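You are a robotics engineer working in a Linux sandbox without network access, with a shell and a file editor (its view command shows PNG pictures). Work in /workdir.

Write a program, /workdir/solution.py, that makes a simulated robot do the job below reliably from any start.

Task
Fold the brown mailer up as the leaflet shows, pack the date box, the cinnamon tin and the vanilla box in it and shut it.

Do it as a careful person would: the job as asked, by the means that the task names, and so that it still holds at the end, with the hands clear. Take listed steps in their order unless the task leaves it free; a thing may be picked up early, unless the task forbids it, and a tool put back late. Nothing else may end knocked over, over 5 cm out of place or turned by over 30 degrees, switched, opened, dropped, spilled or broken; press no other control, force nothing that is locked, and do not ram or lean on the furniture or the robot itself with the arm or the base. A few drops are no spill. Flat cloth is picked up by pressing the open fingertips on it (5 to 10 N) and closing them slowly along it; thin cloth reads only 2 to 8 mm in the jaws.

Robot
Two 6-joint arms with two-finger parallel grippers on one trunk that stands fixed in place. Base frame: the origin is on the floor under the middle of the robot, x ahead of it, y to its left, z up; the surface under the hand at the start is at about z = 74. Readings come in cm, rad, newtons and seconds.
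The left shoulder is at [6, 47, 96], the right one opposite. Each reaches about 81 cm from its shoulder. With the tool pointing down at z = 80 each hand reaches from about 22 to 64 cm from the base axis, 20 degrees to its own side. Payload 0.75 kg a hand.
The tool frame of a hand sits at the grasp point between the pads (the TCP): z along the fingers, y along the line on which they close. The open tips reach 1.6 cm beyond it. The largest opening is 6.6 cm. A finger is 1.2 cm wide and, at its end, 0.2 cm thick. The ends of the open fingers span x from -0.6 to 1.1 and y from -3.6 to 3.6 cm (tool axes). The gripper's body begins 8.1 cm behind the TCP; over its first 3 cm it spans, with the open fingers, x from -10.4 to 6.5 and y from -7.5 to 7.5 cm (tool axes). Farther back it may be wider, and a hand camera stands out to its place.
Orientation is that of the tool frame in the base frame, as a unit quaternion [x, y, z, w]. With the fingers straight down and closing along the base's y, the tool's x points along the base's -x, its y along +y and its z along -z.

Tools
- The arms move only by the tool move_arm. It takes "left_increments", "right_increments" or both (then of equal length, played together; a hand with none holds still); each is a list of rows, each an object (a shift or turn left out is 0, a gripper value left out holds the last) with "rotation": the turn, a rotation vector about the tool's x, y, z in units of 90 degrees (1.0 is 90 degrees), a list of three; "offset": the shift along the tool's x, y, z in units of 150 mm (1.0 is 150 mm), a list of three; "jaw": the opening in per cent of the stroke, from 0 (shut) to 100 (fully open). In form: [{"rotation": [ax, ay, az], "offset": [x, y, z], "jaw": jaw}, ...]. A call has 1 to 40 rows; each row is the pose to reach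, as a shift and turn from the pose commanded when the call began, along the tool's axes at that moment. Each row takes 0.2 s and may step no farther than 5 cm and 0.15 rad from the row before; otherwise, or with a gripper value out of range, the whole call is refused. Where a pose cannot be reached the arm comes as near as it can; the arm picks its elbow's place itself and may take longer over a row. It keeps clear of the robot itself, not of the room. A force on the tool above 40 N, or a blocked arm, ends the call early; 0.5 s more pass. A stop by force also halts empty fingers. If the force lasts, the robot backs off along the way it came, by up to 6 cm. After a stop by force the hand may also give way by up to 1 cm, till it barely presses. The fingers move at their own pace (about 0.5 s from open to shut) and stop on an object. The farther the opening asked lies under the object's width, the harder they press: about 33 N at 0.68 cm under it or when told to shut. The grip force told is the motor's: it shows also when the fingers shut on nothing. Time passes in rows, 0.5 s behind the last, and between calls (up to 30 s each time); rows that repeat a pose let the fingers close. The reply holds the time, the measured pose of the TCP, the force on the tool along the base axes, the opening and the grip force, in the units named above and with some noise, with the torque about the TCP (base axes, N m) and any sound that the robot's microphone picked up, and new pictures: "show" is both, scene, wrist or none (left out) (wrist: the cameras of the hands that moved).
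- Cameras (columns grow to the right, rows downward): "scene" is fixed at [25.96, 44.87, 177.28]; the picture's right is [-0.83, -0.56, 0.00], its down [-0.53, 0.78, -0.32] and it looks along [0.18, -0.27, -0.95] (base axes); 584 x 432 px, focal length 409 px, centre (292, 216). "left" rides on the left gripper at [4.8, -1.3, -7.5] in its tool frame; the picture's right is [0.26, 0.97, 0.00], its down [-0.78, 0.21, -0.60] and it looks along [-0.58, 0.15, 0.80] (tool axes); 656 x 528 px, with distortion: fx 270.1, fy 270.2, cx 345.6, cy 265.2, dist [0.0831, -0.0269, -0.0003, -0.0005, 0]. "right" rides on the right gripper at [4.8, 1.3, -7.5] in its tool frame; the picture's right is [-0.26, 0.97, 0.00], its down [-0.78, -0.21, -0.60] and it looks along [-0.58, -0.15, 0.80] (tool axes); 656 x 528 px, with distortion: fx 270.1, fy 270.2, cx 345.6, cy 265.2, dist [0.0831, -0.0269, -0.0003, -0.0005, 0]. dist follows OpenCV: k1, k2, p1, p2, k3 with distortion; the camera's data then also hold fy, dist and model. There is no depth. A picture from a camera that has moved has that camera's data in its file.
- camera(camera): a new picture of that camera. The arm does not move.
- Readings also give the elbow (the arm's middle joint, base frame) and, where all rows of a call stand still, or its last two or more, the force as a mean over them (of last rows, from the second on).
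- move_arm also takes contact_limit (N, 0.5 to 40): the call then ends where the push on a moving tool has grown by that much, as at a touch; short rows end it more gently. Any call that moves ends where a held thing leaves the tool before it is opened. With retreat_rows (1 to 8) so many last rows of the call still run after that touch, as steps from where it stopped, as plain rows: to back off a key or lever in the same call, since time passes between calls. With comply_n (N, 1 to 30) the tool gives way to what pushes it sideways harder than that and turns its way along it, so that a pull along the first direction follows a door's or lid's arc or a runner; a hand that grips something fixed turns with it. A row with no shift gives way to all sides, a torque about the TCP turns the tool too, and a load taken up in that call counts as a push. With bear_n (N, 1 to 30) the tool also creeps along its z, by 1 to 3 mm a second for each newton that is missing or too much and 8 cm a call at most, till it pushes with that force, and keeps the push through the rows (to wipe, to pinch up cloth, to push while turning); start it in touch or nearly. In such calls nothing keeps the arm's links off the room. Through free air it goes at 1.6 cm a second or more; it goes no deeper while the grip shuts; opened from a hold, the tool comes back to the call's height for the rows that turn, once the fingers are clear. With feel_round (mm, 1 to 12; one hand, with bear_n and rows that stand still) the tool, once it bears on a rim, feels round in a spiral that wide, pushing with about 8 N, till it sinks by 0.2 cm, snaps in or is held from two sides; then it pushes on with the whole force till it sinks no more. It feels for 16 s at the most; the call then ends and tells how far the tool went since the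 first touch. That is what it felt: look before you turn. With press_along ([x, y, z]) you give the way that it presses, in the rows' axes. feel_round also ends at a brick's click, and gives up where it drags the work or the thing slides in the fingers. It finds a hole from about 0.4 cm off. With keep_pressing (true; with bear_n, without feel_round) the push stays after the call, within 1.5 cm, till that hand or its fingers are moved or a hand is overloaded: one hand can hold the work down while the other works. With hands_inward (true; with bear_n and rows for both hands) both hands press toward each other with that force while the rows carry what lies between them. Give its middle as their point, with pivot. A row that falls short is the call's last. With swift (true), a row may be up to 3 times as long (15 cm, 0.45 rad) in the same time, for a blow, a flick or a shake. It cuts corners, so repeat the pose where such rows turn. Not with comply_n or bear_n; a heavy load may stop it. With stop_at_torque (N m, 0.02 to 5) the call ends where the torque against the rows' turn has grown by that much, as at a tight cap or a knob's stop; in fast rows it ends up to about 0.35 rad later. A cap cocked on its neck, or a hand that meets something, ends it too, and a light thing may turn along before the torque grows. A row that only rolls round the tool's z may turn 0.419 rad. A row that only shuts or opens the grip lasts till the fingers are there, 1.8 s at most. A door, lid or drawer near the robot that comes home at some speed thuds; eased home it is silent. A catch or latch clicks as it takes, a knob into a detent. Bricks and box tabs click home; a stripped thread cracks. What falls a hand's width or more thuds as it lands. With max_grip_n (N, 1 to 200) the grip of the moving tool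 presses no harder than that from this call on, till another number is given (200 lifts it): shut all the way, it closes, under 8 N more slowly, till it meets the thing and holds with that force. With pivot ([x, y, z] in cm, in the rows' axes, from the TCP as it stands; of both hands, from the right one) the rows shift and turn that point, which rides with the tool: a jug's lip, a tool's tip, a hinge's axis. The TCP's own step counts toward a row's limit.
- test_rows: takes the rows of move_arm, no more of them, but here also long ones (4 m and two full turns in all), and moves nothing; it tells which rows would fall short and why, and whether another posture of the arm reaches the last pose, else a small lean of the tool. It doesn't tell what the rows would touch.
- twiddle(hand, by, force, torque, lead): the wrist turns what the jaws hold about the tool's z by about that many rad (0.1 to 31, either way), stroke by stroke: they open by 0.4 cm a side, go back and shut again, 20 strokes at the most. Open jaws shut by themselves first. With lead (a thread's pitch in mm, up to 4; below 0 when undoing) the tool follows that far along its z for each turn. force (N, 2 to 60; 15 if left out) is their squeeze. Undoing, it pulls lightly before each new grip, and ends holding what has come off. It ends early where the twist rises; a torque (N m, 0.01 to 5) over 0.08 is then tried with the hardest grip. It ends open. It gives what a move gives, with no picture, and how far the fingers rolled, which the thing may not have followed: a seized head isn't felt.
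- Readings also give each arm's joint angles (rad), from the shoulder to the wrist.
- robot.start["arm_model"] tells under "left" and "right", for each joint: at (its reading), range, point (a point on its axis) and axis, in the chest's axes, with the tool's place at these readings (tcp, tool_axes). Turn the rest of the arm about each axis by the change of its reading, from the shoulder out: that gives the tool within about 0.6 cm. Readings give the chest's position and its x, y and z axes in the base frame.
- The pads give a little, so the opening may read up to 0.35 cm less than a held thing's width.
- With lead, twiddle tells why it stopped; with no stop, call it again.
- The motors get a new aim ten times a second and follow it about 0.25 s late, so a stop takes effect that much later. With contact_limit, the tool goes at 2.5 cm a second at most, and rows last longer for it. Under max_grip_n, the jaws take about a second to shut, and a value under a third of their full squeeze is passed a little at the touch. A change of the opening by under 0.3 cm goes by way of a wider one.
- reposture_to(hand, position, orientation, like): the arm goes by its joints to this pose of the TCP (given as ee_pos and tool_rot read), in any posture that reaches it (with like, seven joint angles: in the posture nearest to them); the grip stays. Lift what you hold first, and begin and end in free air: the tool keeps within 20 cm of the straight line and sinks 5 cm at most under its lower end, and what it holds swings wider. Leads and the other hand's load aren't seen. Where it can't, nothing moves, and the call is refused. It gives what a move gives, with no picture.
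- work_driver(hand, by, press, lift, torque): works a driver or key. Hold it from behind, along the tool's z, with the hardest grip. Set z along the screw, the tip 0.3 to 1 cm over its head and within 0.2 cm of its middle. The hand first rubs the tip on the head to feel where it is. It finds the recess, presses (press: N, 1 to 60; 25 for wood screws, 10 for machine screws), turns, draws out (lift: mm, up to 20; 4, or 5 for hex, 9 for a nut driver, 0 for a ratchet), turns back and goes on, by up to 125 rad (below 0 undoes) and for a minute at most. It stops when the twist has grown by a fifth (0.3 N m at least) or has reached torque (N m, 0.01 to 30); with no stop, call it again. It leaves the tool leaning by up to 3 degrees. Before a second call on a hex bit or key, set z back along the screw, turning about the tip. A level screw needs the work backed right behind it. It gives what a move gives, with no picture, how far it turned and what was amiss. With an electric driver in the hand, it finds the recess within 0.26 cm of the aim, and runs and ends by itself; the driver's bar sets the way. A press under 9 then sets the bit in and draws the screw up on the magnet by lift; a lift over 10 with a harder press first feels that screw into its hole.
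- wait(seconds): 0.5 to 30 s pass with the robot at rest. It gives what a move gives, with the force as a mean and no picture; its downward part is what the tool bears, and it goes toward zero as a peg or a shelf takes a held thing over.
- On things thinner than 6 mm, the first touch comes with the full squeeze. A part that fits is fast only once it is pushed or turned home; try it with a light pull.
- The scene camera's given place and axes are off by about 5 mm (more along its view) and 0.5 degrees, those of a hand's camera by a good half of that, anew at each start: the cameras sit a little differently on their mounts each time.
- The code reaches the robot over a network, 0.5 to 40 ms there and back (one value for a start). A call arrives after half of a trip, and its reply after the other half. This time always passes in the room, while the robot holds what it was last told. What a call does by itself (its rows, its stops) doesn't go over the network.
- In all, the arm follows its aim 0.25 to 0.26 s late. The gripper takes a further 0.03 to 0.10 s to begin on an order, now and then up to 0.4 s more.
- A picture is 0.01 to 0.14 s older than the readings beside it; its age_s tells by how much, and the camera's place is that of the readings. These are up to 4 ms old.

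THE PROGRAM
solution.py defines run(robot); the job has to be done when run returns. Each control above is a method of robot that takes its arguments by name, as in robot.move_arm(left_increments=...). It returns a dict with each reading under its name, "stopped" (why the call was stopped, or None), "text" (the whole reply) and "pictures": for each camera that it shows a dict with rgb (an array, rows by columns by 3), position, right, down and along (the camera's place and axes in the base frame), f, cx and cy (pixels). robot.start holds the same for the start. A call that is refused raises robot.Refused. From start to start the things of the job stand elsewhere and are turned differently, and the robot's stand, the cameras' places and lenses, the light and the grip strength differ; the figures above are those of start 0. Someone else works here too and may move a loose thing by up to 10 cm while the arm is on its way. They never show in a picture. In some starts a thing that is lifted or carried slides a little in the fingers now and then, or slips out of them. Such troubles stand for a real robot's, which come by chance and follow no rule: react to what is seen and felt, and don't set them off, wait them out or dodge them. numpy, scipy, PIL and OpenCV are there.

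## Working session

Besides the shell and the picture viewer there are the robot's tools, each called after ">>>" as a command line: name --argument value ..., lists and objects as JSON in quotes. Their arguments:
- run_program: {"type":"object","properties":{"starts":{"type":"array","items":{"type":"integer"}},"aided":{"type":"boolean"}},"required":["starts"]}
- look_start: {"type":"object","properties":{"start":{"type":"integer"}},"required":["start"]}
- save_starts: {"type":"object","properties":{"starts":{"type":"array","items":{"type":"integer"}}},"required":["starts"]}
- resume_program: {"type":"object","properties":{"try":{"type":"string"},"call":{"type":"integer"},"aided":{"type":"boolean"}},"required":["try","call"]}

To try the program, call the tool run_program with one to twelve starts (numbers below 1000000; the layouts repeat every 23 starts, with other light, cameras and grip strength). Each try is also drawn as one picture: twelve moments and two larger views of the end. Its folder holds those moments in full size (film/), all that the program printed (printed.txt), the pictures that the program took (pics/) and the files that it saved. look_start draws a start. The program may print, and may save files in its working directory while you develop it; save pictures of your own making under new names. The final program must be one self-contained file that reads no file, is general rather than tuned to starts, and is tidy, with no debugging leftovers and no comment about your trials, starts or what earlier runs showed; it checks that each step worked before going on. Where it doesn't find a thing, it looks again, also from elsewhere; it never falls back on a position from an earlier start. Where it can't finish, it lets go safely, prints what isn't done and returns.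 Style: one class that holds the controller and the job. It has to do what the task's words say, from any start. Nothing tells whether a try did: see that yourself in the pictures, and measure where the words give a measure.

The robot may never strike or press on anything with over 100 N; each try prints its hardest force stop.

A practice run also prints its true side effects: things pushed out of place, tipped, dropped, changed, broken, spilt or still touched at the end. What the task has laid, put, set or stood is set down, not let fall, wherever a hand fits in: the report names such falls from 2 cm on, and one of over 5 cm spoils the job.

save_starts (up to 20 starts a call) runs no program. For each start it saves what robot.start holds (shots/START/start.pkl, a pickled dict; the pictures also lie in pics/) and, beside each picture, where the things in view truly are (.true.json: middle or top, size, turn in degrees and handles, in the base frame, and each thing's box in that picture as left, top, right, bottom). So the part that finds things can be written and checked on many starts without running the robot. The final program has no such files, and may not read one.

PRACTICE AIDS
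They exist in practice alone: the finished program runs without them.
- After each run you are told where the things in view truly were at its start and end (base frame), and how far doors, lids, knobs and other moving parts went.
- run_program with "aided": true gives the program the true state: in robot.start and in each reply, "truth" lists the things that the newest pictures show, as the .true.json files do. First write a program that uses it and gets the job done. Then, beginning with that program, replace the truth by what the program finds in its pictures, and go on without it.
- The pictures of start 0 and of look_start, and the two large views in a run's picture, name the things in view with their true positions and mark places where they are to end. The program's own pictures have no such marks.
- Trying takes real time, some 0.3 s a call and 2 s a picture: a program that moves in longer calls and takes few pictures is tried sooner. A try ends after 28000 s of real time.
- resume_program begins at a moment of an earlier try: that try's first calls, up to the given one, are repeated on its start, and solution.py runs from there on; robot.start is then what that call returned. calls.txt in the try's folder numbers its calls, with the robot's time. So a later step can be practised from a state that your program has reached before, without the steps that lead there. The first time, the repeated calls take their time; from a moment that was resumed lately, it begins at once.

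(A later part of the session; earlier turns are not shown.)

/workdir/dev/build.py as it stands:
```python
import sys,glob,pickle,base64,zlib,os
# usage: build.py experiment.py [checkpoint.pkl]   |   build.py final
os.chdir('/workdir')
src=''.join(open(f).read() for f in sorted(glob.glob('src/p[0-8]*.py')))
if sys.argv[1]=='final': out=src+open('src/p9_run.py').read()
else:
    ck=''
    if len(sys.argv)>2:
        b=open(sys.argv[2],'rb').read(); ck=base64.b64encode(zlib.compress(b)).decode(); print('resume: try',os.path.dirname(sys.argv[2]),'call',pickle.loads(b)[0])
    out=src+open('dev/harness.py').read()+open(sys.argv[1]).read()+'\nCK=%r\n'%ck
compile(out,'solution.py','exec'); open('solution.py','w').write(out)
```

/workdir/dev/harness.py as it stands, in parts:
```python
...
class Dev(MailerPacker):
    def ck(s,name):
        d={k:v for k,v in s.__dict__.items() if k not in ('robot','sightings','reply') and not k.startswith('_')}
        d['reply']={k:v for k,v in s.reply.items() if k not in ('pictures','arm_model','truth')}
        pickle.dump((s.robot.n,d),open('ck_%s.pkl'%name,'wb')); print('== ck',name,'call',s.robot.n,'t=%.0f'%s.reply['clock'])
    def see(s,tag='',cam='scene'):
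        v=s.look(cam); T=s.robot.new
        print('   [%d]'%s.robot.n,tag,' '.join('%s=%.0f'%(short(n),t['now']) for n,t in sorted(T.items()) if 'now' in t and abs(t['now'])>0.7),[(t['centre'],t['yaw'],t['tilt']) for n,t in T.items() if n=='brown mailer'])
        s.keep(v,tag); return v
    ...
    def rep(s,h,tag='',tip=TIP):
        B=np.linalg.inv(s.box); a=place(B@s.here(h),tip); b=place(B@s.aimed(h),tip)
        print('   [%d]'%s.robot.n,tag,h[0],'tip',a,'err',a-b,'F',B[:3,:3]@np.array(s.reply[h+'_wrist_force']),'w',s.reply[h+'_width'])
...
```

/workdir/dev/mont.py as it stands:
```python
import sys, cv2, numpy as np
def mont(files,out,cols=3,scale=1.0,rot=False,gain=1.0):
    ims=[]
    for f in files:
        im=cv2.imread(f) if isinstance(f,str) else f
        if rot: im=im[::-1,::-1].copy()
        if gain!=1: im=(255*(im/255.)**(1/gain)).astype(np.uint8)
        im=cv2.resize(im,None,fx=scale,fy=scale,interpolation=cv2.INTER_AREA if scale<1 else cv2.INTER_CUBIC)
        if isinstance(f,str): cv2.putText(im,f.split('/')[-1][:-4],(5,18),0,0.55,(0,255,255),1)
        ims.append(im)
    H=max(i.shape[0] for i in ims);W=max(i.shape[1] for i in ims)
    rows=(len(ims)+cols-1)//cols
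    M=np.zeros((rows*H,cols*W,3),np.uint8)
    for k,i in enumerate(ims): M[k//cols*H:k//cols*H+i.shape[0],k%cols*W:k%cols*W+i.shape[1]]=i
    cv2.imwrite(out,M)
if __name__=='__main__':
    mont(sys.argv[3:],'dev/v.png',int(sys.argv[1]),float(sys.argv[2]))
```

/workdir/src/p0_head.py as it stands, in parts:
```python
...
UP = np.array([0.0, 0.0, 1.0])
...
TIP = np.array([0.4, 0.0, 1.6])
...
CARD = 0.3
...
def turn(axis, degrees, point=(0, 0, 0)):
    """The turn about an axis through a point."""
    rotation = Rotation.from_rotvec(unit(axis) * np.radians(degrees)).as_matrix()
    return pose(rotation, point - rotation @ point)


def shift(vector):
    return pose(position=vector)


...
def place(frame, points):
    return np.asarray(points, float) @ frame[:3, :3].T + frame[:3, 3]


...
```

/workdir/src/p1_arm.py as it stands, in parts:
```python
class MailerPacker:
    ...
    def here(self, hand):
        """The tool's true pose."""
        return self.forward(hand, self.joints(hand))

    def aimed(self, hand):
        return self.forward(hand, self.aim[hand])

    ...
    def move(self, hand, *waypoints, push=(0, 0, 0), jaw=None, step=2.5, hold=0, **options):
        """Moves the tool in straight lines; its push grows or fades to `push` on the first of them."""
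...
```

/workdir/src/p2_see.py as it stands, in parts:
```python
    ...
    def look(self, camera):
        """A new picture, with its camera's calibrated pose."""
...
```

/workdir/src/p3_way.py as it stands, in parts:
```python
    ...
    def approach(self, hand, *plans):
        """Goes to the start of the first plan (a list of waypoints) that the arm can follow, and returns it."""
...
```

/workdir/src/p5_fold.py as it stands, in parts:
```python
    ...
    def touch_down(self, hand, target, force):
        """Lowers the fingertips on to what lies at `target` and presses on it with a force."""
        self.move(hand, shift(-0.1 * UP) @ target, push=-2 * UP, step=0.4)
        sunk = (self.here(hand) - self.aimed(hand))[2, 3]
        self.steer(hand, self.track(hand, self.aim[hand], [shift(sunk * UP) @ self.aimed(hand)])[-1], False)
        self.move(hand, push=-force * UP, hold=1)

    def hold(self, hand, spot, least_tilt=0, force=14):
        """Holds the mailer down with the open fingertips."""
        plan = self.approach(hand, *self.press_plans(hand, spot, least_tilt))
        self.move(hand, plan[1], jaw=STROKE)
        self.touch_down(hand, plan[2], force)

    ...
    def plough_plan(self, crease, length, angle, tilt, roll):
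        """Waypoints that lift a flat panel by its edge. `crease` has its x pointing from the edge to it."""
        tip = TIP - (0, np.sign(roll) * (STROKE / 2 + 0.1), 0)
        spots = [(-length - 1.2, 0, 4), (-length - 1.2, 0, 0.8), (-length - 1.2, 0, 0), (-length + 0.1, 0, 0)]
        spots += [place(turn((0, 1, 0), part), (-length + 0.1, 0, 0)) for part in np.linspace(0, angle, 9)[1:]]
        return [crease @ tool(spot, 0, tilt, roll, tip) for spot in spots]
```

>>> resume_program --try "runs/011_start1" --call 55 --aided true

```text
start 1: the program ran to its end; ended at 83 s after 17 calls; force stops 0; side effects: kit box right side is still touched; picture: runs/014_start1/film.png
truly, at the start (base frame, cm): brown mailer middle [34.6, 19.7, 74.1], turned -80.0 degrees; date box middle [52.7, -15.7, 76.4], turned 149.0 degrees; brown mailer inside top [35.0, 19.8, 74.3], turned -80.0 degrees; cinnamon tin middle [48.8, -23.3, 76.4], turned 153.0 degrees; vanilla box middle [45.2, -30.1, 76.4], turned 156.0 degrees; brown mailer right inner wall middle [38.5, -1.8, 74.1], turned to 0.0 degrees (shut 90.0, open 0.0); brown mailer right wall top middle [37.8, 2.0, 74.1], turned to 0.0 degrees (shut 90.0, open 0.0); brown mailer right outer wall middle [37.1, 6.0, 74.1], turned to -0.0 degrees (shut 90.0, open 0.0); brown mailer front wall middle [25.0, 18.0, 74.1], turned to 0.0 degrees (shut 90.0, open 0.0); brown mailer right front ear middle [27.4, 5.4, 74.1], turned to -0.0 degrees (shut 90.0, open 0.0); goods board middle [49.0, -22.8, 74.8], turned 152.0 degrees; brown mailer back wall middle [44.2, 21.5, 74.1], turned to -0.0 degrees (shut 90.0, open 0.0); brown mailer right back ear middle [46.4, 8.9, 74.1], turned to 0.0 degrees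 (shut 90.0, open 0.0); brown mailer left front ear middle [22.8, 30.5, 74.1], turned to -0.0 degrees (shut 90.0, open 0.0); brown mailer left outer wall middle [32.1, 33.5, 74.1], turned to 0.0 degrees (shut 90.0, open 0.0); brown mailer left back ear middle [41.8, 34.0, 74.1], turned to 0.0 degrees (shut 90.0, open 0.0)
truly, at the end (base frame, cm): brown mailer middle [34.8, 19.8, 74.1], turned -80.0 degrees; date box middle [52.7, -15.7, 76.4], turned 149.0 degrees; brown mailer inside top [35.2, 19.9, 74.3], turned -80.0 degrees; cinnamon tin middle [48.8, -23.3, 76.4], turned 153.0 degrees; vanilla box middle [45.2, -30.1, 76.4], turned 156.0 degrees; brown mailer right outer wall middle [37.2, 6.0, 74.1], turned to -0.0 degrees (shut 90.0, open 0.0); brown mailer right wall top middle [37.9, 2.1, 74.1], turned to 0.5 degrees (shut 90.0, open 0.0); brown mailer right inner wall middle [38.5, -1.8, 74.2], turned to -0.0 degrees (shut 90.0, open 0.0); brown mailer right front ear middle [27.4, 5.6, 74.2], turned to 0.0 degrees (shut 90.0, open 0.0); brown mailer left lid wing middle [51.9, 34.9, 74.2], turned to 0.2 degrees (shut 90.0, open 0.0); brown mailer right back ear middle [46.5, 8.9, 74.2], turned to 0.1 degrees (shut 90.0, open 0.0); brown mailer left back ear middle [42.1, 34.0, 74.2], turned to 0.0 degrees (shut 90.0, open 0.0); brown mailer front wall middle [25.1, 18.1, 74.2], turned to 0.0 degrees (shut 90.0, open 0.0); brown mailer back wall middle [44.4, 21.5, 74.1], turned to 0.0 degrees (shut 90.0, open 0.0); brown mailer lid middle [53.9, 23.1, 74.2], turned to -0.0 degrees (shut 90.0, open 0.0); brown mailer tuck flap middle [63.1, 24.7, 74.2], turned to -0.0 degrees (shut 90.0, open 0.0)
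truly, parts that move: brown mailer right inner wall turns from 90 (shut) to 0 (open) degrees: 0 at the start, 0 to 0 on the way, -0 at the end; brown mailer right wall top turns from 90 (shut) to 0 (open) degrees: 0 at the start, 0 to 0.5 on the way, 0.5 at the end; brown mailer right outer wall turns from 90 (shut) to 0 (open) degrees: -0 at the start, -0 to -0 on the way, -0 at the end; brown mailer front wall turns from 90 (shut) to 0 (open) degrees: 0 at the start, 0 to 0 on the way, 0 at the end; brown mailer right front ear turns from 90 (shut) to 0 (open) degrees: -0 at the start, -0 to -0 on the way, 0 at the end; brown mailer back wall turns from 90 (shut) to 0 (open) degrees: -0 at the start, -0 to -0 on the way, 0 at the end; brown mailer right back ear turns from 90 (shut) to 0 (open) degrees: 0 at the start, 0 to 0.1 on the way, 0.1 at the end; brown mailer left front ear turns from 90 (shut) to 0 (open) degrees: -0 at the start, -0 to -0 on the way, -0 at the end
   [60]  r tip [13.33 -0.13  0.44] err [-0.31 -0.44  0.07] F [ 4.35 -4.4  19.  ] w 6.62
== ck held call 60 t=72
   [64] land l tip [-16.83  20.85   0.15] err [0.02 0.15 0.  ] F [-0.08 -2.02  1.9 ] w 6.59
   [65] in l tip [-15.44  20.6    0.12] err [ 0.11 -0.1  -0.02] F [-4.57 -2.08  1.8 ] w 6.6
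   [66] up l tip [-14.01  20.29   2.29] err [ 1.06 -0.41 -0.3 ] F [-0.08  0.12 -1.2 ] w 6.6
   [67]   [([34.8, 19.8, 74.1], -80.0, 0)]
   [68] up l tip [-11.98  20.39   5.38] err [ 0.38 -0.31 -0.29] F [-0.57 -0.3  -2.7 ] w 6.6
   [69]   [([34.8, 19.8, 74.1], -80.0, 0)]
   [71]   [([34.8, 19.8, 74.1], -80.0, 0)]
   [72]   [([34.8, 19.8, 74.1], -80.0, 0)]
== ck wing call 72 t=83
```

```bash
cd /workdir; sed -n '/^def run/,$p' runs/008_start1/solution.py; cat runs/008_start1/printed.txt | cut -c1-170 | head -40
```

```text
def run(robot):
    b=X(robot)
    zl,xl=[0.3,0,-1],[0,-1,0]
    zr=[-1.2,0,-1]; xr=[0,-1,0]
    R=frame(zr,xr); off=(0,-3.45*np.sign(R[2,1]),1.6)
    def rep(t): print(t,b.where('right',off),b.M.T@b.last['right_wrist_force'],b.where('left'))
    b.go(left=b.tip([0,0,8],zl,xl),right=b.tip([27.5,0,8],zr,xr,off),jaw={'left':0,'right':100})
    b.go(left=b.tip([0,0,2],zl,xl),right=b.tip([27.5,0,2],zr,xr,off)); b.sync('left'); b.sync('right')
    b.go(left=b.tip([0,0,0.1],zl,xl),step=0.5)
    for k in range(12):
        z0=b.where('right',off)[2]
        b.rel('right',[0,0,-0.25],hold=1); rep('down')
        if k>1 and z0-b.where('right',off)[2]<0.08 and b.last['right_wrist_force'][2]>3: break
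    b.rel('right',[0,0,0.3],hold=1); rep('ease')
    for k in range(8):
        b.rel('right',[-0.5,0,0],hold=1); rep('in')
    b.see('right'); b.see()
    for k in range(8):
        b.rel('right',[-0.1,0,0.6],hold=1); rep('up'); b.see()
    b.see('right')
    b.save()
down [27.28 -0.25  2.05] [ 0.5 -1.2  1.2] [ 0.16 -0.03  0.38]
down [27.28 -0.3   1.79] [-0.14 -1.4   0.7 ] [ 0.16 -0.03  0.38]
down [27.29 -0.27  1.61] [ 0.74 -1.55  1.9 ] [ 0.16 -0.03  0.38]
down [27.31 -0.27  1.31] [ 0.68 -3.06  1.  ] [ 0.16 -0.03  0.38]
down [27.31 -0.25  1.07] [ 1.49 -2.5   0.7 ] [ 0.16 -0.03  0.38]
down [27.27 -0.21  0.81] [ 1.87 -2.06  1.8 ] [ 0.16 -0.03  0.38]
down [27.27 -0.15  0.62] [ 1.26 -2.05  2.  ] [ 0.17 -0.04  0.38]
down [27.26 -0.19  0.36] [ 1.24 -2.76  1.3 ] [ 0.17 -0.04  0.38]
down [27.22 -0.13  0.35] [ 2.29 -3.15  6.  ] [ 0.16 -0.02  0.38]
ease [27.22 -0.12  0.35] [ 0.74 -2.16  3.4 ] [ 0.16 -0.02  0.38]
in [27.2   0.01  0.32] [ 2.94 -4.07  3.9 ] [ 0.16 -0.02  0.38]
in [26.61  0.    0.39] [ 2.3  -1.93  1.6 ] [ 0.17 -0.03  0.38]
in [26.36  0.25  0.33] [ 2.42 -1.85  2.1 ] [ 0.17 -0.03  0.38]
in [26.08  0.4   0.35] [ 4.08 -3.36  3.9 ] [ 0.17 -0.02  0.38]
in [25.69  0.54  0.36] [ 4.94 -2.5   4.7 ] [ 0.17 -0.02  0.38]
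in [25.46  0.6   0.35] [ 9.01 -6.46  7.4 ] [ 0.16 -0.    0.37]
in [25.41  0.7   0.34] [12.32 -7.86  8.1 ] [0.15 0.03 0.38]
in [25.3   0.93  0.35] [13.44 -7.85  8.8 ] [0.11 0.09 0.38]
   t=21.5 {} [([34.7, 19.9, 74.1], -79.0, 0)]
   t=21.5 {} [([34.7, 19.9, 74.1], -79.0, 0)]
up [25.47  0.37  0.34] [12.02 -6.31  6.4 ] [ 0.27 -0.03  0.38]
   t=22.4 {} [([34.7, 19.9, 74.1], -79.0, 0)]
up [25.49  0.36  0.35] [ 8.6  -2.39  2.7 ] [ 0.27 -0.03  0.38]
   t=23.4 {} [([34.7, 19.9, 74.1], -79.0, 0)]
up [25.49  0.36  0.47] [ 5.96  1.29 -2.1 ] [ 0.27 -0.03  0.39]
   t=24.3 {} [([34.7, 19.9, 74.1], -79.0, 0)]
up [25.47  0.36  0.97] [ 7.63 -0.06 -1.6 ] [ 0.27 -0.03  0.39]
   t=25.3 {'Rinner': 2, 'Router': 1, 'Rtop': 2} [([34.7, 19.9, 74.1], -79.0, 0)]
up [25.37  0.38  1.61] [ 7.71 -0.68 -1.9 ] [ 0.26 -0.02  0.39]
   t=26.2 {'Rinner': 5, 'Rtop': 5} [([34.7, 19.9, 74.1], -79.0, 0)]
up [25.22  0.39  2.27] [ 5.93 -0.44 -1.  ] [ 0.26 -0.02  0.39]
   t=27.2 {'Rinner': 8, 'Rtop': 7} [([34.7, 19.9, 74.1], -79.0, 0)]
up [25.04  0.36  2.95] [ 7.14 -0.98 -1.1 ] [ 0.26 -0.02  0.39]
   t=28.1 {'Rinner': 10, 'Rtop': 10} [([34.7, 19.9, 74.1], -79.0, 0)]
up [24.81  0.36  3.55] [ 5.96 -0.24 -0.8 ] [ 0.26 -0.02  0.39]
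   t=29.1 {'Rinner': 12, 'Router': 1, 'Rtop': 12} [([34.7, 19.9, 74.1], -79.0, 0)]
   t=29.1 {'Rinner': 12, 'Router': 1, 'Rtop': 12} [([34.7, 19.9, 74.1], -79.0, 0)]
```

```bash
cd /workdir; cat > dev/e2.py <<'E'
def experiment(m):
    tip=TIP+(0,3.4,0); h='left'
    for u,v,L,tilt,fin,fup in ((-9.17,20.7,6.48,35,7,5),(-10,9,5.75,35,7,3),(-10,-9,5.75,20,7,5),(-18.31,0,7.19,50,7,3)):
        C=m.box@shift((u,v,0)); print('---',u,v,tilt,fin,fup)
        P=m.approach(h,m.plough_plan(C,L,40,tilt,-90)); e=C[:3,0]
        m.move(h,P[1]); m.touch_down(h,shift(-0.15*UP)@P[2],2); m.rep(h,'land',tip)
        dz=shift((m.aimed(h)-P[2])[2,3]*UP); P=[dz@p for p in P]
        m.move(h,P[3],step=0.4,push=fin*e-2*UP,hold=1); m.rep(h,'in',tip); m.look('left')
        m.move(h,P[4],step=0.2,push=fup*e); m.rep(h,'up',tip)
        m.move(h,*P[5:7],step=0.4,push=fup*e); m.rep(h,'up',tip); m.see()
        m.move(h,*P[7:],step=1,push=2*e); m.see()
        m.move(h,shift(-4*e+UP)@P[-1]); m.see()
E
python3 dev/build.py dev/e2.py runs/014_start1/ck_held.pkl
```

```text
resume: try runs/014_start1 call 60
```

>>> resume_program --try "runs/014_start1" --call 60 --aided true

```text
start 1: the program ran to its end; ended at 118 s after 53 calls; force stops 0; side effects: kit box right side is still touched; picture: runs/015_start1/film.png
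truly, at the start (base frame, cm): brown mailer middle [34.6, 19.7, 74.1], turned -80.0 degrees; date box middle [52.7, -15.7, 76.4], turned 149.0 degrees; brown mailer inside top [35.0, 19.8, 74.3], turned -80.0 degrees; cinnamon tin middle [48.8, -23.3, 76.4], turned 153.0 degrees; vanilla box middle [45.2, -30.1, 76.4], turned 156.0 degrees; brown mailer right inner wall middle [38.5, -1.8, 74.1], turned to 0.0 degrees (shut 90.0, open 0.0); brown mailer right wall top middle [37.8, 2.0, 74.1], turned to 0.0 degrees (shut 90.0, open 0.0); brown mailer right outer wall middle [37.1, 6.0, 74.1], turned to -0.0 degrees (shut 90.0, open 0.0); brown mailer front wall middle [25.0, 18.0, 74.1], turned to 0.0 degrees (shut 90.0, open 0.0); brown mailer right front ear middle [27.4, 5.4, 74.1], turned to -0.0 degrees (shut 90.0, open 0.0); goods board middle [49.0, -22.8, 74.8], turned 152.0 degrees; brown mailer back wall middle [44.2, 21.5, 74.1], turned to -0.0 degrees (shut 90.0, open 0.0); brown mailer right back ear middle [46.4, 8.9, 74.1], turned to 0.0 degrees (shut 90.0, open 0.0); brown mailer left front ear middle [22.8, 30.5, 74.1], turned to -0.0 degrees (shut 90.0, open 0.0); brown mailer left outer wall middle [32.1, 33.5, 74.1], turned to 0.0 degrees (shut 90.0, open 0.0); brown mailer left back ear middle [41.8, 34.0, 74.1], turned to 0.0 degrees (shut 90.0, open 0.0)
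truly, at the end (base frame, cm): brown mailer middle [35.0, 19.7, 74.2], turned -81.0 degrees; date box middle [52.7, -15.7, 76.4], turned 149.0 degrees; brown mailer inside top [35.4, 19.8, 74.3], turned -81.0 degrees; cinnamon tin middle [48.8, -23.3, 76.4], turned 153.0 degrees; vanilla box middle [45.2, -30.1, 76.4], turned 156.0 degrees; brown mailer right outer wall middle [37.3, 5.9, 74.1], turned to 0.0 degrees (shut 90.0, open 0.0); brown mailer right wall top middle [37.9, 2.0, 74.1], turned to 0.6 degrees (shut 90.0, open 0.0); brown mailer right inner wall middle [38.6, -1.9, 74.2], turned to -0.0 degrees (shut 90.0, open 0.0); brown mailer right front ear middle [27.6, 5.6, 74.2], turned to 0.1 degrees (shut 90.0, open 0.0); brown mailer right back ear middle [46.6, 8.7, 74.1], turned to 0.1 degrees (shut 90.0, open 0.0); brown mailer left inner wall middle [31.4, 41.4, 74.2], turned to 0.0 degrees (shut 90.0, open 0.0); brown mailer left wall top middle [32.0, 37.5, 74.2], turned to 0.3 degrees (shut 90.0, open 0.0); brown mailer left outer wall middle [32.7, 33.6, 74.2], turned to -0.3 degrees (shut 90.0, open 0.0); brown mailer front wall middle [25.4, 18.1, 74.2], turned to 0.0 degrees (shut 90.0, open 0.0); brown mailer back wall middle [44.7, 21.4, 74.2], turned to 0.0 degrees (shut 90.0, open 0.0); brown mailer left front ear middle [23.4, 30.8, 74.2], turned to 0.1 degrees (shut 90.0, open 0.0)
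truly, parts that move: brown mailer right inner wall turns from 90 (shut) to 0 (open) degrees: 0 at the start, 0 to 0 on the way, -0 at the end; brown mailer right wall top turns from 90 (shut) to 0 (open) degrees: 0 at the start, 0 to 0.6 on the way, 0.6 at the end; brown mailer right outer wall turns from 90 (shut) to 0 (open) degrees: -0 at the start, -0.1 to -0 on the way, 0 at the end; brown mailer front wall turns from 90 (shut) to 0 (open) degrees: 0 at the start, 0 to 0.1 on the way, 0 at the end; brown mailer right front ear turns from 90 (shut) to 0 (open) degrees: -0 at the start, -0 to 0.1 on the way, 0.1 at the end; brown mailer back wall turns from 90 (shut) to 0 (open) degrees: -0 at the start, -0 to -0 on the way, 0 at the end; brown mailer right back ear turns from 90 (shut) to 0 (open) degrees: 0 at the start, 0 to 0.1 on the way, 0.1 at the end; brown mailer left front ear turns from 90 (shut) to 0 (open) degrees: -0 at the start, -0 to 13.8 on the way, 0.1 at the end
--- -9.17 20.7 35 7 5
   [64] land l tip [-16.83  20.88   0.06] err [0.02 0.18 0.01] F [-1.24 -1.7   5.1 ] w 6.55
   [65] in l tip [-15.16  20.66   0.11] err [ 0.39 -0.04  0.06] F [-7.26 -1.76  3.1 ] w 6.6
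   [67] up l tip [-15.14  20.43   0.29] err [ 0.39 -0.27 -0.32] F [-3.31  1.35 -2.2 ] w 6.6
   [68] up l tip [-13.98  20.18   1.49] err [ 1.36 -0.52 -0.21] F [ 0.89  0.95 -2.2 ] w 6.6
   [69]   [([35.0, 19.8, 74.1], -81.0, 0)]
   [71]   [([35.0, 19.8, 74.1], -81.0, 0)]
   [73]   [([35.0, 19.8, 74.1], -81.0, 0)]
--- -10 9 35 7 3
   [77] land l tip [-16.99   8.87   0.09] err [-0.04 -0.13  0.04] F [-5.08 -7.89 15.3 ] w 6.54
   [78] in l tip [-15.49   8.73   0.07] err [ 0.16 -0.27  0.02] F [-7.6  -3.02  5.8 ] w 6.6
   [80] up l tip [-15.57   8.7    0.22] err [ 0.06 -0.3  -0.32] F [-4.2   0.91 -1.9 ] w 6.6
   [81] up l tip [-15.1    8.64   1.31] err [ 0.36 -0.36 -0.2 ] F [ 0.04 -0.31 -2.2 ] w 6.6
   [82]   [([35.0, 19.8, 74.1], -81.0, 0)]
   [84]   [([35.0, 19.8, 74.1], -81.0, 0)]
   [86]   [([35.0, 19.8, 74.1], -81.0, 0)]
--- -10 -9 20 7 5
   [89] left hand out of reach, approached as far as the arm can: row 3 (row 3: the arm would meet the robot's body; short by 0.5 cm and 0.0 rad)
   [90] land l tip [-17.23  -9.24   0.12] err [-0. -0.  0.] F [-1.51 -0.42  1.1 ] w 6.6
   [91] in l tip [-15.88  -8.99   0.09] err [-0.23  0.01 -0.01] F [-14.17  -3.8    9.2 ] w 6.6
   [93] up l tip [-15.85  -9.     0.38] err [-0.22  0.   -0.22] F [-8.8  -0.76 -0.9 ] w 6.6
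   [94] up l tip [-15.73  -9.02   1.43] err [-0.27 -0.02 -0.13] F [-7.92 -0.42 -0.6 ] w 6.6
   [95]  Lfrontear=14 [([35.0, 19.7, 74.1], -81.0, 0)]
   [97]   [([35.0, 19.7, 74.1], -81.0, 0)]
   [99]   [([35.0, 19.7, 74.1], -81.0, 0)]
--- -18.31 0 50 7 3
   [104] land l tip [-26.75  -0.02   0.03] err [-0.05 -0.02  0.  ] F [ 0.89 -2.82 10.7 ] w 6.44
   [105] in l tip [-25.33  -0.11   0.1 ] err [ 0.07 -0.11  0.08] F [-7.34  1.    4.9 ] w 6.58
   [107] up l tip [-25.36  -0.1    0.49] err [ 0.01 -0.1  -0.15] F [-3.29  1.95 -1.9 ] w 6.58
   [108] up l tip [-25.27  -0.08   1.72] err [-0.11 -0.08 -0.14] F [-4.53 -0.25 -2.5 ] w 6.58
   [109]  Linner=3 Louter=3 Ltop=3 [([35.0, 19.7, 74.2], -81.0, 0)]
   [111]  Linner=16 Louter=1 Ltop=16 [([35.0, 19.7, 74.1], -81.0, 0)]
   [113]   [([35.0, 19.7, 74.2], -81.0, 0)]
```

```bash
cd /workdir; ls runs/015_start1/pics | grep left.png; python3 - <<'E'
import sys,glob,cv2; sys.path.insert(0,'dev')
from mont import mont
F=sorted(glob.glob('runs/015_start1/pics/*left.png'))[-4:]
mont([cv2.imread(f)[140:340,330:560] for f in F],'dev/v.png',4,1.6,gain=1.4)
E
```

```text
081_left.png
096_left.png
110_left.png
125_left.png
```

View /workdir/dev/v.png

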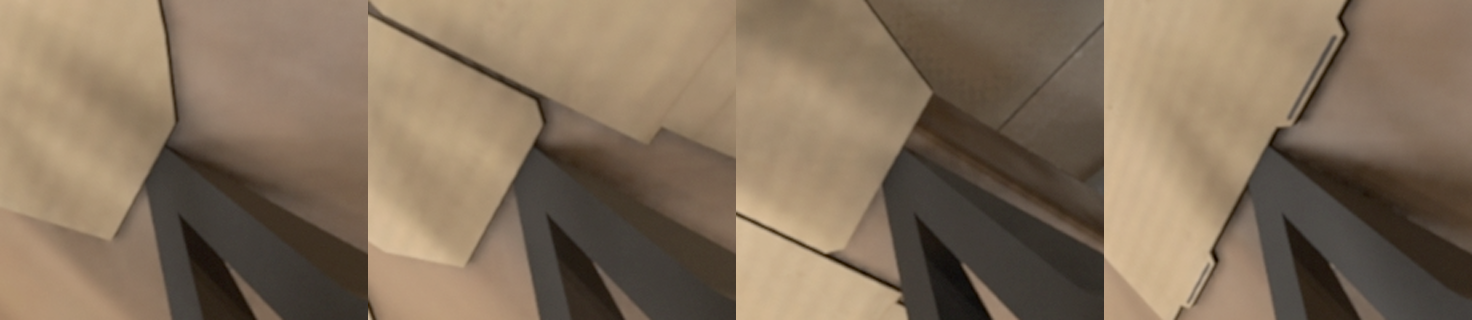

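```bash
cd /workdir; cat > dev/e2.py <<'E'
def experiment(m):
    tip=TIP+(0,3.4,0); h='left'
    m.hold('right',(7,1,CARD),20,20); m.rep('right'); m.ck('held')
    for u,v,L,tilt,fin,fup in ((-9.17,20.3,6.48,35,10,10),(-10,8.5,5.75,15,10,8)):
        C=m.box@shift((u,v,0)); print('---',u,v,tilt,fin,fup)
        P=m.approach(h,m.plough_plan(C,L,56,tilt,-90)); e=C[:3,0]
        m.move(h,P[1]); m.touch_down(h,shift(-0.1*UP)@P[2],1); m.rep(h,'land',tip)
        dz=shift((m.aimed(h)-P[2])[2,3]*UP); P=[dz@p for p in P]
        m.move(h,P[3],step=0.4,push=fin*e-2*UP,hold=1); m.rep(h,'in',tip)
        for k,p in enumerate(P[4:]):
            m.move(h,p,step=0.3,push=fup*(C@turn((0,1,0),7*k+7))[:3,0],hold=2); m.rep(h,'up',tip)
            if k%2: m.see()
        m.move(h,shift(-4*e+UP)@P[-1]); m.see()
        if v>20: m.ck('wing')
E
python3 dev/build.py dev/e2.py runs/011_start1/ck_cal.pkl
```

```text
resume: try runs/011_start1 call 55
```

>>> resume_program --try "runs/011_start1" --call 55 --aided true

```text
start 1: the program ran to its end; ended at 111 s after 43 calls; force stops 0; side effects: kit box is still touched; picture: runs/016_start1/film.png
truly, at the start (base frame, cm): brown mailer middle [34.6, 19.7, 74.1], turned -80.0 degrees; date box middle [52.7, -15.7, 76.4], turned 149.0 degrees; brown mailer inside top [35.0, 19.8, 74.3], turned -80.0 degrees; cinnamon tin middle [48.8, -23.3, 76.4], turned 153.0 degrees; vanilla box middle [45.2, -30.1, 76.4], turned 156.0 degrees; brown mailer right inner wall middle [38.5, -1.8, 74.1], turned to 0.0 degrees (shut 90.0, open 0.0); brown mailer right wall top middle [37.8, 2.0, 74.1], turned to 0.0 degrees (shut 90.0, open 0.0); brown mailer right outer wall middle [37.1, 6.0, 74.1], turned to -0.0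 degrees (shut 90.0, open 0.0); brown mailer front wall middle [25.0, 18.0, 74.1], turned to 0.0 degrees (shut 90.0, open 0.0); brown mailer right front ear middle [27.4, 5.4, 74.1], turned to -0.0 degrees (shut 90.0, open 0.0); goods board middle [49.0, -22.8, 74.8], turned 152.0 degrees; brown mailer back wall middle [44.2, 21.5, 74.1], turned to -0.0 degrees (shut 90.0, open 0.0); brown mailer right back ear middle [46.4, 8.9, 74.1], turned to 0.0 degrees (shut 90.0, open 0.0); brown mailer left front ear middle [22.8, 30.5, 74.1], turned to -0.0 degrees (shut 90.0, open 0.0); brown mailer left outer wall middle [32.1, 33.5, 74.1], turned to 0.0 degrees (shut 90.0, open 0.0); brown mailer left back ear middle [41.8, 34.0, 74.1], turned to 0.0 degrees (shut 90.0, open 0.0)
truly, at the end (base frame, cm): brown mailer middle [35.2, 19.9, 74.1], turned -82.0 degrees; date box middle [52.7, -15.7, 76.4], turned 149.0 degrees; brown mailer inside top [35.6, 19.9, 74.3], turned -82.0 degrees; cinnamon tin middle [48.8, -23.3, 76.4], turned 153.0 degrees; vanilla box middle [45.2, -30.1, 76.4], turned 156.0 degrees; brown mailer right outer wall middle [37.1, 6.0, 74.2], turned to 0.2 degrees (shut 90.0, open 0.0); brown mailer left back ear middle [43.0, 33.8, 74.2], turned to 0.0 degrees (shut 90.0, open 0.0); brown mailer left outer wall middle [33.3, 33.8, 74.2], turned to 0.0 degrees (shut 90.0, open 0.0); brown mailer right back ear middle [46.5, 8.5, 74.2], turned to 0.0 degrees (shut 90.0, open 0.0); brown mailer left wall top middle [32.8, 37.7, 74.2], turned to -0.0 degrees (shut 90.0, open 0.0); brown mailer back wall middle [44.9, 21.2, 74.1], turned to 0.0 degrees (shut 90.0, open 0.0); brown mailer right front ear middle [27.3, 5.9, 74.2], turned to 0.0 degrees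 (shut 90.0, open 0.0); brown mailer front wall middle [25.5, 18.6, 74.2], turned to 0.2 degrees (shut 90.0, open 0.0); brown mailer left inner wall middle [32.2, 41.6, 74.2], turned to -0.0 degrees (shut 90.0, open 0.0); brown mailer left lid wing middle [52.8, 34.3, 74.2], turned to -0.0 degrees (shut 90.0, open 0.0); brown mailer right inner wall middle [38.1, -1.8, 74.2], turned to -0.0 degrees (shut 90.0, open 0.0)
truly, parts that move: brown mailer right inner wall turns from 90 (shut) to 0 (open) degrees: 0 at the start, 0 to 0 on the way, -0 at the end; brown mailer right wall top turns from 90 (shut) to 0 (open) degrees: 0 at the start, 0 to 0 on the way, -0 at the end; brown mailer right outer wall turns from 90 (shut) to 0 (open) degrees: -0 at the start, -0 to 0.2 on the way, 0.2 at the end; brown mailer front wall turns from 90 (shut) to 0 (open) degrees: 0 at the start, 0 to 0.2 on the way, 0.2 at the end; brown mailer right front ear turns from 90 (shut) to 0 (open) degrees: -0 at the start, -0 to -0 on the way, 0 at the end; brown mailer back wall turns from 90 (shut) to 0 (open) degrees: -0 at the start, -0 to -0 on the way, 0 at the end; brown mailer right back ear turns from 90 (shut) to 0 (open) degrees: 0 at the start, 0 to 0 on the way, 0 at the end; brown mailer left front ear turns from 90 (shut) to 0 (open) degrees: -0 at the start, -0 to -0 on the way, -0 at the end
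   [60]  r tip [6.3  0.87 0.46] err [-0.36 -0.39 -0.14] F [ 2.83 -3.29 23.8 ] w 6.62
== ck held call 60 t=72
--- -9.17 20.3 35 10 10
   [64] land l tip [-16.75  20.45   0.09] err [0.1  0.15 0.05] F [-2.46 -1.67  4.3 ] w 6.61
   [65] in l tip [-15.08  20.18   0.09] err [ 0.47 -0.12  0.05] F [-7.46 -1.22  1.9 ] w 6.63
   [66] up l tip [-12.5   18.96   0.58] err [ 3.   -1.34 -0.24] F [-0.31  1.59 -1.  ] w 6.63
   [67] up l tip [-12.43  19.09   1.31] err [ 2.93 -1.21 -0.28] F [ 0.19  0.98 -2.3 ] w 6.63
   [68]   [([35.1, 19.9, 74.1], -82.0, 0)]
   [69] up l tip [-12.47  18.92   1.73] err [ 2.65 -1.38 -0.6 ] F [-0.77  0.76 -2.6 ] w 6.63
   [70] up l tip [-12.46  19.     2.32] err [ 2.34 -1.3  -0.71] F [-0.52  1.02 -1.3 ] w 6.63
   [71]   [([35.1, 19.9, 74.1], -82.0, 0)]
   [72] up l tip [-12.27  18.94   2.88] err [ 2.13 -1.36 -0.82] F [-0.42  0.49 -2.1 ] w 6.63
   [73] up l tip [-12.12  18.96   3.28] err [ 1.8  -1.34 -1.03] F [ 0.16 -0.23 -2.9 ] w 6.63
   [74]   [([35.1, 19.9, 74.1], -82.0, 0)]
   [75] up l tip [-11.84  18.98   3.7 ] err [ 1.51 -1.32 -1.16] F [-0.04 -0.2  -1.9 ] w 6.63
   [76] up l tip [-11.55  19.02   4.21] err [ 1.18 -1.28 -1.12] F [ 0.02  0.1  -1.5 ] w 6.63
   [77]   [([35.1, 19.9, 74.1], -82.0, 0)]
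   [79]   [([35.1, 19.9, 74.1], -82.0, 0)]
== ck wing call 79 t=92
--- -10 8.5 15 10 8
   [83] land l tip [-16.94   8.54   0.03] err [ 0.01  0.04 -0.02] F [-2.04 -0.53 11.3 ] w 6.58
   [84] in l tip [-15.39   8.37   0.11] err [ 0.26 -0.13  0.06] F [-10.24  -2.42   2.9 ] w 6.6
   [85] up l tip [-15.42   8.35   0.53] err [ 0.19 -0.15 -0.21] F [-7.92  0.09 -1.9 ] w 6.6
   [86] up l tip [-15.27   8.37   1.19] err [ 0.21 -0.13 -0.23] F [-5.99  1.15 -1.6 ] w 6.6
   [87]  Lbackear=10 [([35.2, 19.9, 74.1], -82.0, 0)]
   [88] up l tip [-14.05   7.9    1.93] err [ 1.23 -0.6  -0.14] F [-0.55  0.31 -2.7 ] w 6.6
   [89] up l tip [-14.02   7.98   2.42] err [ 0.97 -0.52 -0.28] F [-1.28  0.24 -2.  ] w 6.6
   [90]   [([35.2, 19.9, 74.1], -82.0, 0)]
   [91] up l tip [-13.86   7.86   2.96] err [ 0.77 -0.64 -0.33] F [-0.86 -0.24 -1.8 ] w 6.6
   [92] up l tip [-13.53   7.86   3.33] err [ 0.67 -0.64 -0.5 ] F [-1.02  0.5  -1.7 ] w 6.6
   [93]   [([35.2, 19.9, 74.1], -82.0, 0)]
   [94] up l tip [-13.15   7.84   3.85] err [ 0.56 -0.66 -0.46] F [ 0.28 -0.15 -1.5 ] w 6.6
   [95] up l tip [-12.75   7.91   4.2 ] err [ 0.41 -0.59 -0.53] F [-0.02  0.41 -2.  ] w 6.6
   [96]   [([35.2, 19.9, 74.1], -82.0, 0)]
   [98]   [([35.2, 19.9, 74.1], -82.0, 0)]
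```

```bash
cd /workdir; sed -n '/^def run/,$p' runs/009_start1/solution.py | cut -c1-200; cat runs/009_start1/printed.txt | cut -c1-150 | head -50
```

```text
def run(robot):
    b=X(robot); b.last=robot.wait(seconds=0.5); b.see()
    zr=[-1.2,0,-1]; xr=[0,-1,0]
    R=frame(zr,xr); off=(0,-3.45*np.sign(R[2,1]),1.6)
    def rep(t): print(t,b.where('right',off),b.M.T@b.last['right_wrist_force'])
    b.rel('right',[-1.2,0,2],step=0.5); rep('up'); b.see()
    b.rel('right',[4,0,0],step=0.5); rep('off'); b.see()
    b.last=robot.wait(seconds=5); b.see()
    b.go(right=b.tip([27,0,1.2],zr,xr,off)); b.sync('right'); b.go(right=b.tip([27,0,0.6],zr,xr,off));rep('low')
    b.go(right=b.tip([23,0,0.8],zr,xr,off),step=1);rep('under'); b.see()
    for a in (60,90,120,150):
        for t in np.linspace(20,a,4):
            t=np.radians(t); b.go(right=b.tip([18+5*np.cos(t),0,0.5+5*np.sin(t)],zr,xr,off),step=1)
        rep(a); b.see()
        b.go(right=b.tip([25,0,3],zr,xr,off),step=2); b.see()
        b.go(right=b.tip([24,0,1],zr,xr,off),step=2)
    b.last=robot.wait(seconds=20); b.see()
    b.save()
   t=30.2 {'Rinner': 11, 'Router': 2, 'Rtop': 11} [([34.7, 19.9, 74.1], -79.0, 0)]
up [23.33  0.38  5.77] [4.37 1.49 0.4 ]
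   t=31.7 {'Rinner': 21, 'Router': 1, 'Rtop': 23} [([34.7, 19.9, 74.1], -79.0, 0)]
off [25.46 -0.6   6.1 ] [-1.    3.25 -1.6 ]
   t=33.9 {'Rinner': 4, 'Rtop': 5} [([34.7, 19.9, 74.1], -79.0, 0)]
   t=39.4 {'Rinner': 4, 'Rtop': 5} [([34.7, 19.9, 74.1], -79.0, 0)]
low [26.82 -0.29  0.58] [ 0.61 -3.17  1.  ]
under [23.26  0.06  0.66] [ 2.17 -2.97  0.4 ]
   t=42.8 {'Rinner': 7, 'Router': 1, 'Rtop': 8} [([34.7, 19.9, 74.1], -79.0, 0)]
60 [21.27 -0.22  3.  ] [ 2.02  0.42 -3.2 ]
   t=46.6 {'Rinner': 11, 'Router': 9, 'Rtop': 13} [([34.7, 19.9, 74.1], -79.0, 0)]
   t=47.7 {'Rinner': 7, 'Router': 1, 'Rtop': 8} [([34.7, 19.9, 74.1], -79.0, 0)]
90 [18.79  0.44  4.91] [ 4.67 -3.25  0.2 ]
   t=53.0 {'Rinner': 11, 'Router': 25, 'Rtop': 14} [([34.7, 19.9, 74.1], -79.0, 0)]
   t=54.4 {'Rinner': 7, 'Router': 8, 'Rtop': 8} [([34.7, 19.9, 74.1], -79.0, 0)]
120 [16.93  1.08  4.44] [ 3.48 -1.49 -0.4 ]
   t=59.6 {'Rinner': 7, 'Router': 33, 'Rtop': 10} [([34.8, 20.0, 74.1], -78.0, 0)]
   t=61.2 {'Rinner': 7, 'Router': 12, 'Rtop': 8} [([34.8, 20.0, 74.1], -78.0, 0)]
150 [15.78  1.57  2.52] [15.22 -6.81  6.5 ]
   t=67.1 {'Rinner': 11, 'Router': 24, 'Rtop': 11} [([35.1, 20.5, 74.1], -75.0, 0)]
   t=68.9 {'Rinner': 7, 'Router': 13, 'Rtop': 8} [([35.1, 20.5, 74.1], -76.0, 0)]
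   t=90.4 {'Rinner': 7, 'Router': 13, 'Rtop': 8} [([35.1, 20.5, 74.1], -76.0, 0)]
```

```bash
cd /workdir; cat > dev/e2.py <<'E'
def experiment(m):
    tip=TIP+(0,3.4,0); h='left'
    def st(C):
        B=np.linalg.inv(C); a=place(B@m.here(h),tip); F=B[:3,:3]@m.reply[h+'_wrist_force']; return '(%.2f %.2f %.2f|%.1f %.1f %.1f)'%(*a,*F)
    for u,v,L,tilt,wait in ((-10,8.5,5.75,50,0),(-10,8.5,5.75,10,0),(-10,8.5,5.75,30,1),(-18.31,0,7.19,15,0),(-18.31,0,7.19,50,0)):
        C=m.box@shift((u,v,0)); print('---',u,v,tilt,wait)
        P=m.approach(h,m.plough_plan(C,L,12,tilt,-90)); e=C[:3,0]; ee=(C@turn((0,1,0),12))[:3,0]
        m.move(h,P[1]); m.touch_down(h,shift(-0.1*UP)@P[2],1)
        dz=shift((m.aimed(h)-P[2])[2,3]*UP); P=[dz@p for p in P]
        m.move(h,P[3],step=0.4,push=12*e-2*UP,hold=1); o=[st(C)]
        m.move(h,P[-1],step=0.5,push=12*ee); o.append(st(C))
        for f in ((12,12,12,12) if wait else (10,8,6,4,2)):
            m.move(h,push=f*ee,hold=10*wait); o.append(st(C))
        print(' '.join(o)); m.see()
        m.move(h,shift(-4*e+UP)@P[-1])
E
python3 dev/build.py dev/e2.py runs/016_start1/ck_held.pkl
```

```text
resume: try runs/016_start1 call 60
```

>>> resume_program --try "runs/016_start1" --call 60 --aided true

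```text
start 1: the program ran to its end; ended at 142 s after 68 calls; force stops 1, the hardest at 40 N; side effects: kit box is still touched; picture: runs/017_start1/film.png
truly, at the start (base frame, cm): brown mailer middle [34.6, 19.7, 74.1], turned -80.0 degrees; date box middle [52.7, -15.7, 76.4], turned 149.0 degrees; brown mailer inside top [35.0, 19.8, 74.3], turned -80.0 degrees; cinnamon tin middle [48.8, -23.3, 76.4], turned 153.0 degrees; vanilla box middle [45.2, -30.1, 76.4], turned 156.0 degrees; brown mailer right inner wall middle [38.5, -1.8, 74.1], turned to 0.0 degrees (shut 90.0, open 0.0); brown mailer right wall top middle [37.8, 2.0, 74.1], turned to 0.0 degrees (shut 90.0, open 0.0); brown mailer right outer wall middle [37.1, 6.0, 74.1], turned to -0.0 degrees (shut 90.0, open 0.0); brown mailer front wall middle [25.0, 18.0, 74.1], turned to 0.0 degrees (shut 90.0, open 0.0); brown mailer right front ear middle [27.4, 5.4, 74.1], turned to -0.0 degrees (shut 90.0, open 0.0); goods board middle [49.0, -22.8, 74.8], turned 152.0 degrees; brown mailer back wall middle [44.2, 21.5, 74.1], turned to -0.0 degrees (shut 90.0, open 0.0); brown mailer right back ear middle [46.4, 8.9, 74.1], turned to 0.0 degrees (shut 90.0, open 0.0); brown mailer left front ear middle [22.8, 30.5, 74.1], turned to -0.0 degrees (shut 90.0, open 0.0); brown mailer left outer wall middle [32.1, 33.5, 74.1], turned to 0.0 degrees (shut 90.0, open 0.0); brown mailer left back ear middle [41.8, 34.0, 74.1], turned to 0.0 degrees (shut 90.0, open 0.0)
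truly, at the end (base frame, cm): brown mailer middle [34.7, 17.6, 74.1], turned -80.0 degrees; date box middle [52.7, -15.7, 76.4], turned 149.0 degrees; brown mailer inside top [35.1, 17.7, 74.3], turned -80.0 degrees; cinnamon tin middle [48.8, -23.3, 76.4], turned 153.0 degrees; vanilla box middle [45.2, -30.1, 76.4], turned 156.0 degrees; brown mailer right outer wall middle [37.0, 3.8, 74.1], turned to -0.0 degrees (shut 90.0, open 0.0); brown mailer back wall middle [44.4, 19.3, 74.1], turned to -0.0 degrees (shut 90.0, open 0.0); brown mailer left inner wall middle [31.1, 39.3, 74.2], turned to 0.0 degrees (shut 90.0, open 0.0); brown mailer front wall middle [25.1, 16.0, 74.2], turned to 0.0 degrees (shut 90.0, open 0.0); brown mailer right back ear middle [46.4, 6.7, 74.2], turned to 0.0 degrees (shut 90.0, open 0.0); brown mailer right front ear middle [27.3, 3.5, 74.2], turned to 0.0 degrees (shut 90.0, open 0.0); brown mailer right wall top middle [37.7, -0.1, 74.2], turned to 0.0 degrees (shut 90.0, open 0.0); brown mailer left wall top middle [31.7, 35.4, 74.1], turned to 0.0 degrees (shut 90.0, open 0.0); brown mailer left outer wall middle [32.4, 31.5, 74.1], turned to -0.0 degrees (shut 90.0, open 0.0); brown mailer right inner wall middle [38.3, -4.0, 74.2], turned to 0.0 degrees (shut 90.0, open 0.0); brown mailer lid middle [53.9, 20.9, 74.1], turned to 0.0 degrees (shut 90.0, open 0.0)
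truly, parts that move: brown mailer right inner wall turns from 90 (shut) to 0 (open) degrees: 0 at the start, 0 to 0 on the way, 0 at the end; brown mailer right wall top turns from 90 (shut) to 0 (open) degrees: 0 at the start, 0 to 0 on the way, 0 at the end; brown mailer right outer wall turns from 90 (shut) to 0 (open) degrees: -0 at the start, -0 to -0 on the way, -0 at the end; brown mailer front wall turns from 90 (shut) to 0 (open) degrees: 0 at the start, 0 to 0 on the way, 0 at the end; brown mailer right front ear turns from 90 (shut) to 0 (open) degrees: -0 at the start, -0 to -0 on the way, 0 at the end; brown mailer back wall turns from 90 (shut) to 0 (open) degrees: -0 at the start, -0 to -0 on the way, -0 at the end; brown mailer right back ear turns from 90 (shut) to 0 (open) degrees: 0 at the start, 0 to 0 on the way, 0 at the end; brown mailer left front ear turns from 90 (shut) to 0 (open) degrees: -0 at the start, -0 to -0 on the way, 0 at the end
--- -10 8.5 50 0
   [66] STOPPED stopped in row 5 (left hand): the force on the tool passed its limit at 40 N (the readings are from after the stop); the commanded pose is now the measured one
(-5.88 -0.13 0.13|0.1 -0.9 0.7) (-4.07 -0.44 1.40|-0.2 1.3 -2.5) (-4.06 -0.64 1.40|0.0 0.2 -2.0) (-4.26 -0.55 1.43|0.8 0.7 -2.7) (-4.49 -0.28 1.52|-0.5 2.8 -2.0) (-4.78 -0.09 1.43|0.7 2.2 -1.8) (-5.24 0.06 1.44|1.0 0.5 -2.2)
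   [73]   [([34.6, 19.8, 74.1], -80.0, 0)]
--- -10 8.5 10 0
(-3.65 -0.52 0.23|-1.4 -2.6 0.3) (-3.58 -0.67 1.18|-0.3 0.1 -1.5) (-3.66 -0.66 1.17|0.2 -0.0 -0.7) (-3.87 -0.49 1.24|0.8 1.0 -2.5) (-4.17 -0.25 1.24|0.3 1.8 -2.1) (-4.51 -0.18 1.24|1.2 -0.2 -2.1) (-4.73 0.11 1.33|1.5 2.7 -1.4)
   [88]   [([34.7, 17.6, 74.2], -80.0, 0)]
--- -10 8.5 30 1
(-3.72 -0.76 0.19|-1.9 -2.6 0.7) (-3.79 -0.89 1.18|-0.7 0.2 -2.5) (-3.73 -0.82 1.26|-1.0 0.4 -2.9) (-3.70 -0.86 1.25|0.4 -0.3 -1.7) (-3.68 -0.82 1.26|-0.9 -0.2 -1.3) (-3.67 -0.78 1.33|0.6 0.3 -2.2)
   [100]   [([34.7, 17.6, 74.2], -80.0, 0)]
--- -18.31 0 15 0
(-6.03 -0.26 0.10|-0.0 -0.6 -0.3) (-5.97 -0.36 1.46|-0.4 -0.2 -2.1) (-5.93 -0.25 1.51|0.5 -1.0 -1.5) (-5.92 -0.12 1.56|0.4 0.7 -1.6) (-6.13 -0.01 1.56|-0.1 1.1 -1.8) (-6.32 0.00 1.55|0.5 0.0 -2.1) (-6.60 0.09 1.55|-0.0 0.3 -1.0)
   [113]   [([34.7, 17.6, 74.2], -80.0, 0)]
--- -18.31 0 50 0
(-5.92 -0.61 0.22|-0.6 1.3 0.6) (-5.76 -0.73 1.42|-0.7 0.8 -2.5) (-5.76 -0.86 1.43|0.6 0.5 -2.1) (-5.82 -0.84 1.47|-0.4 0.2 -2.1) (-6.04 -0.76 1.45|0.2 0.5 -2.0) (-6.30 -0.67 1.45|-0.5 0.4 -0.8) (-6.36 -0.72 1.45|-0.3 -0.0 -1.7)
   [127]   [([34.7, 17.6, 74.2], -80.0, 0)]
```

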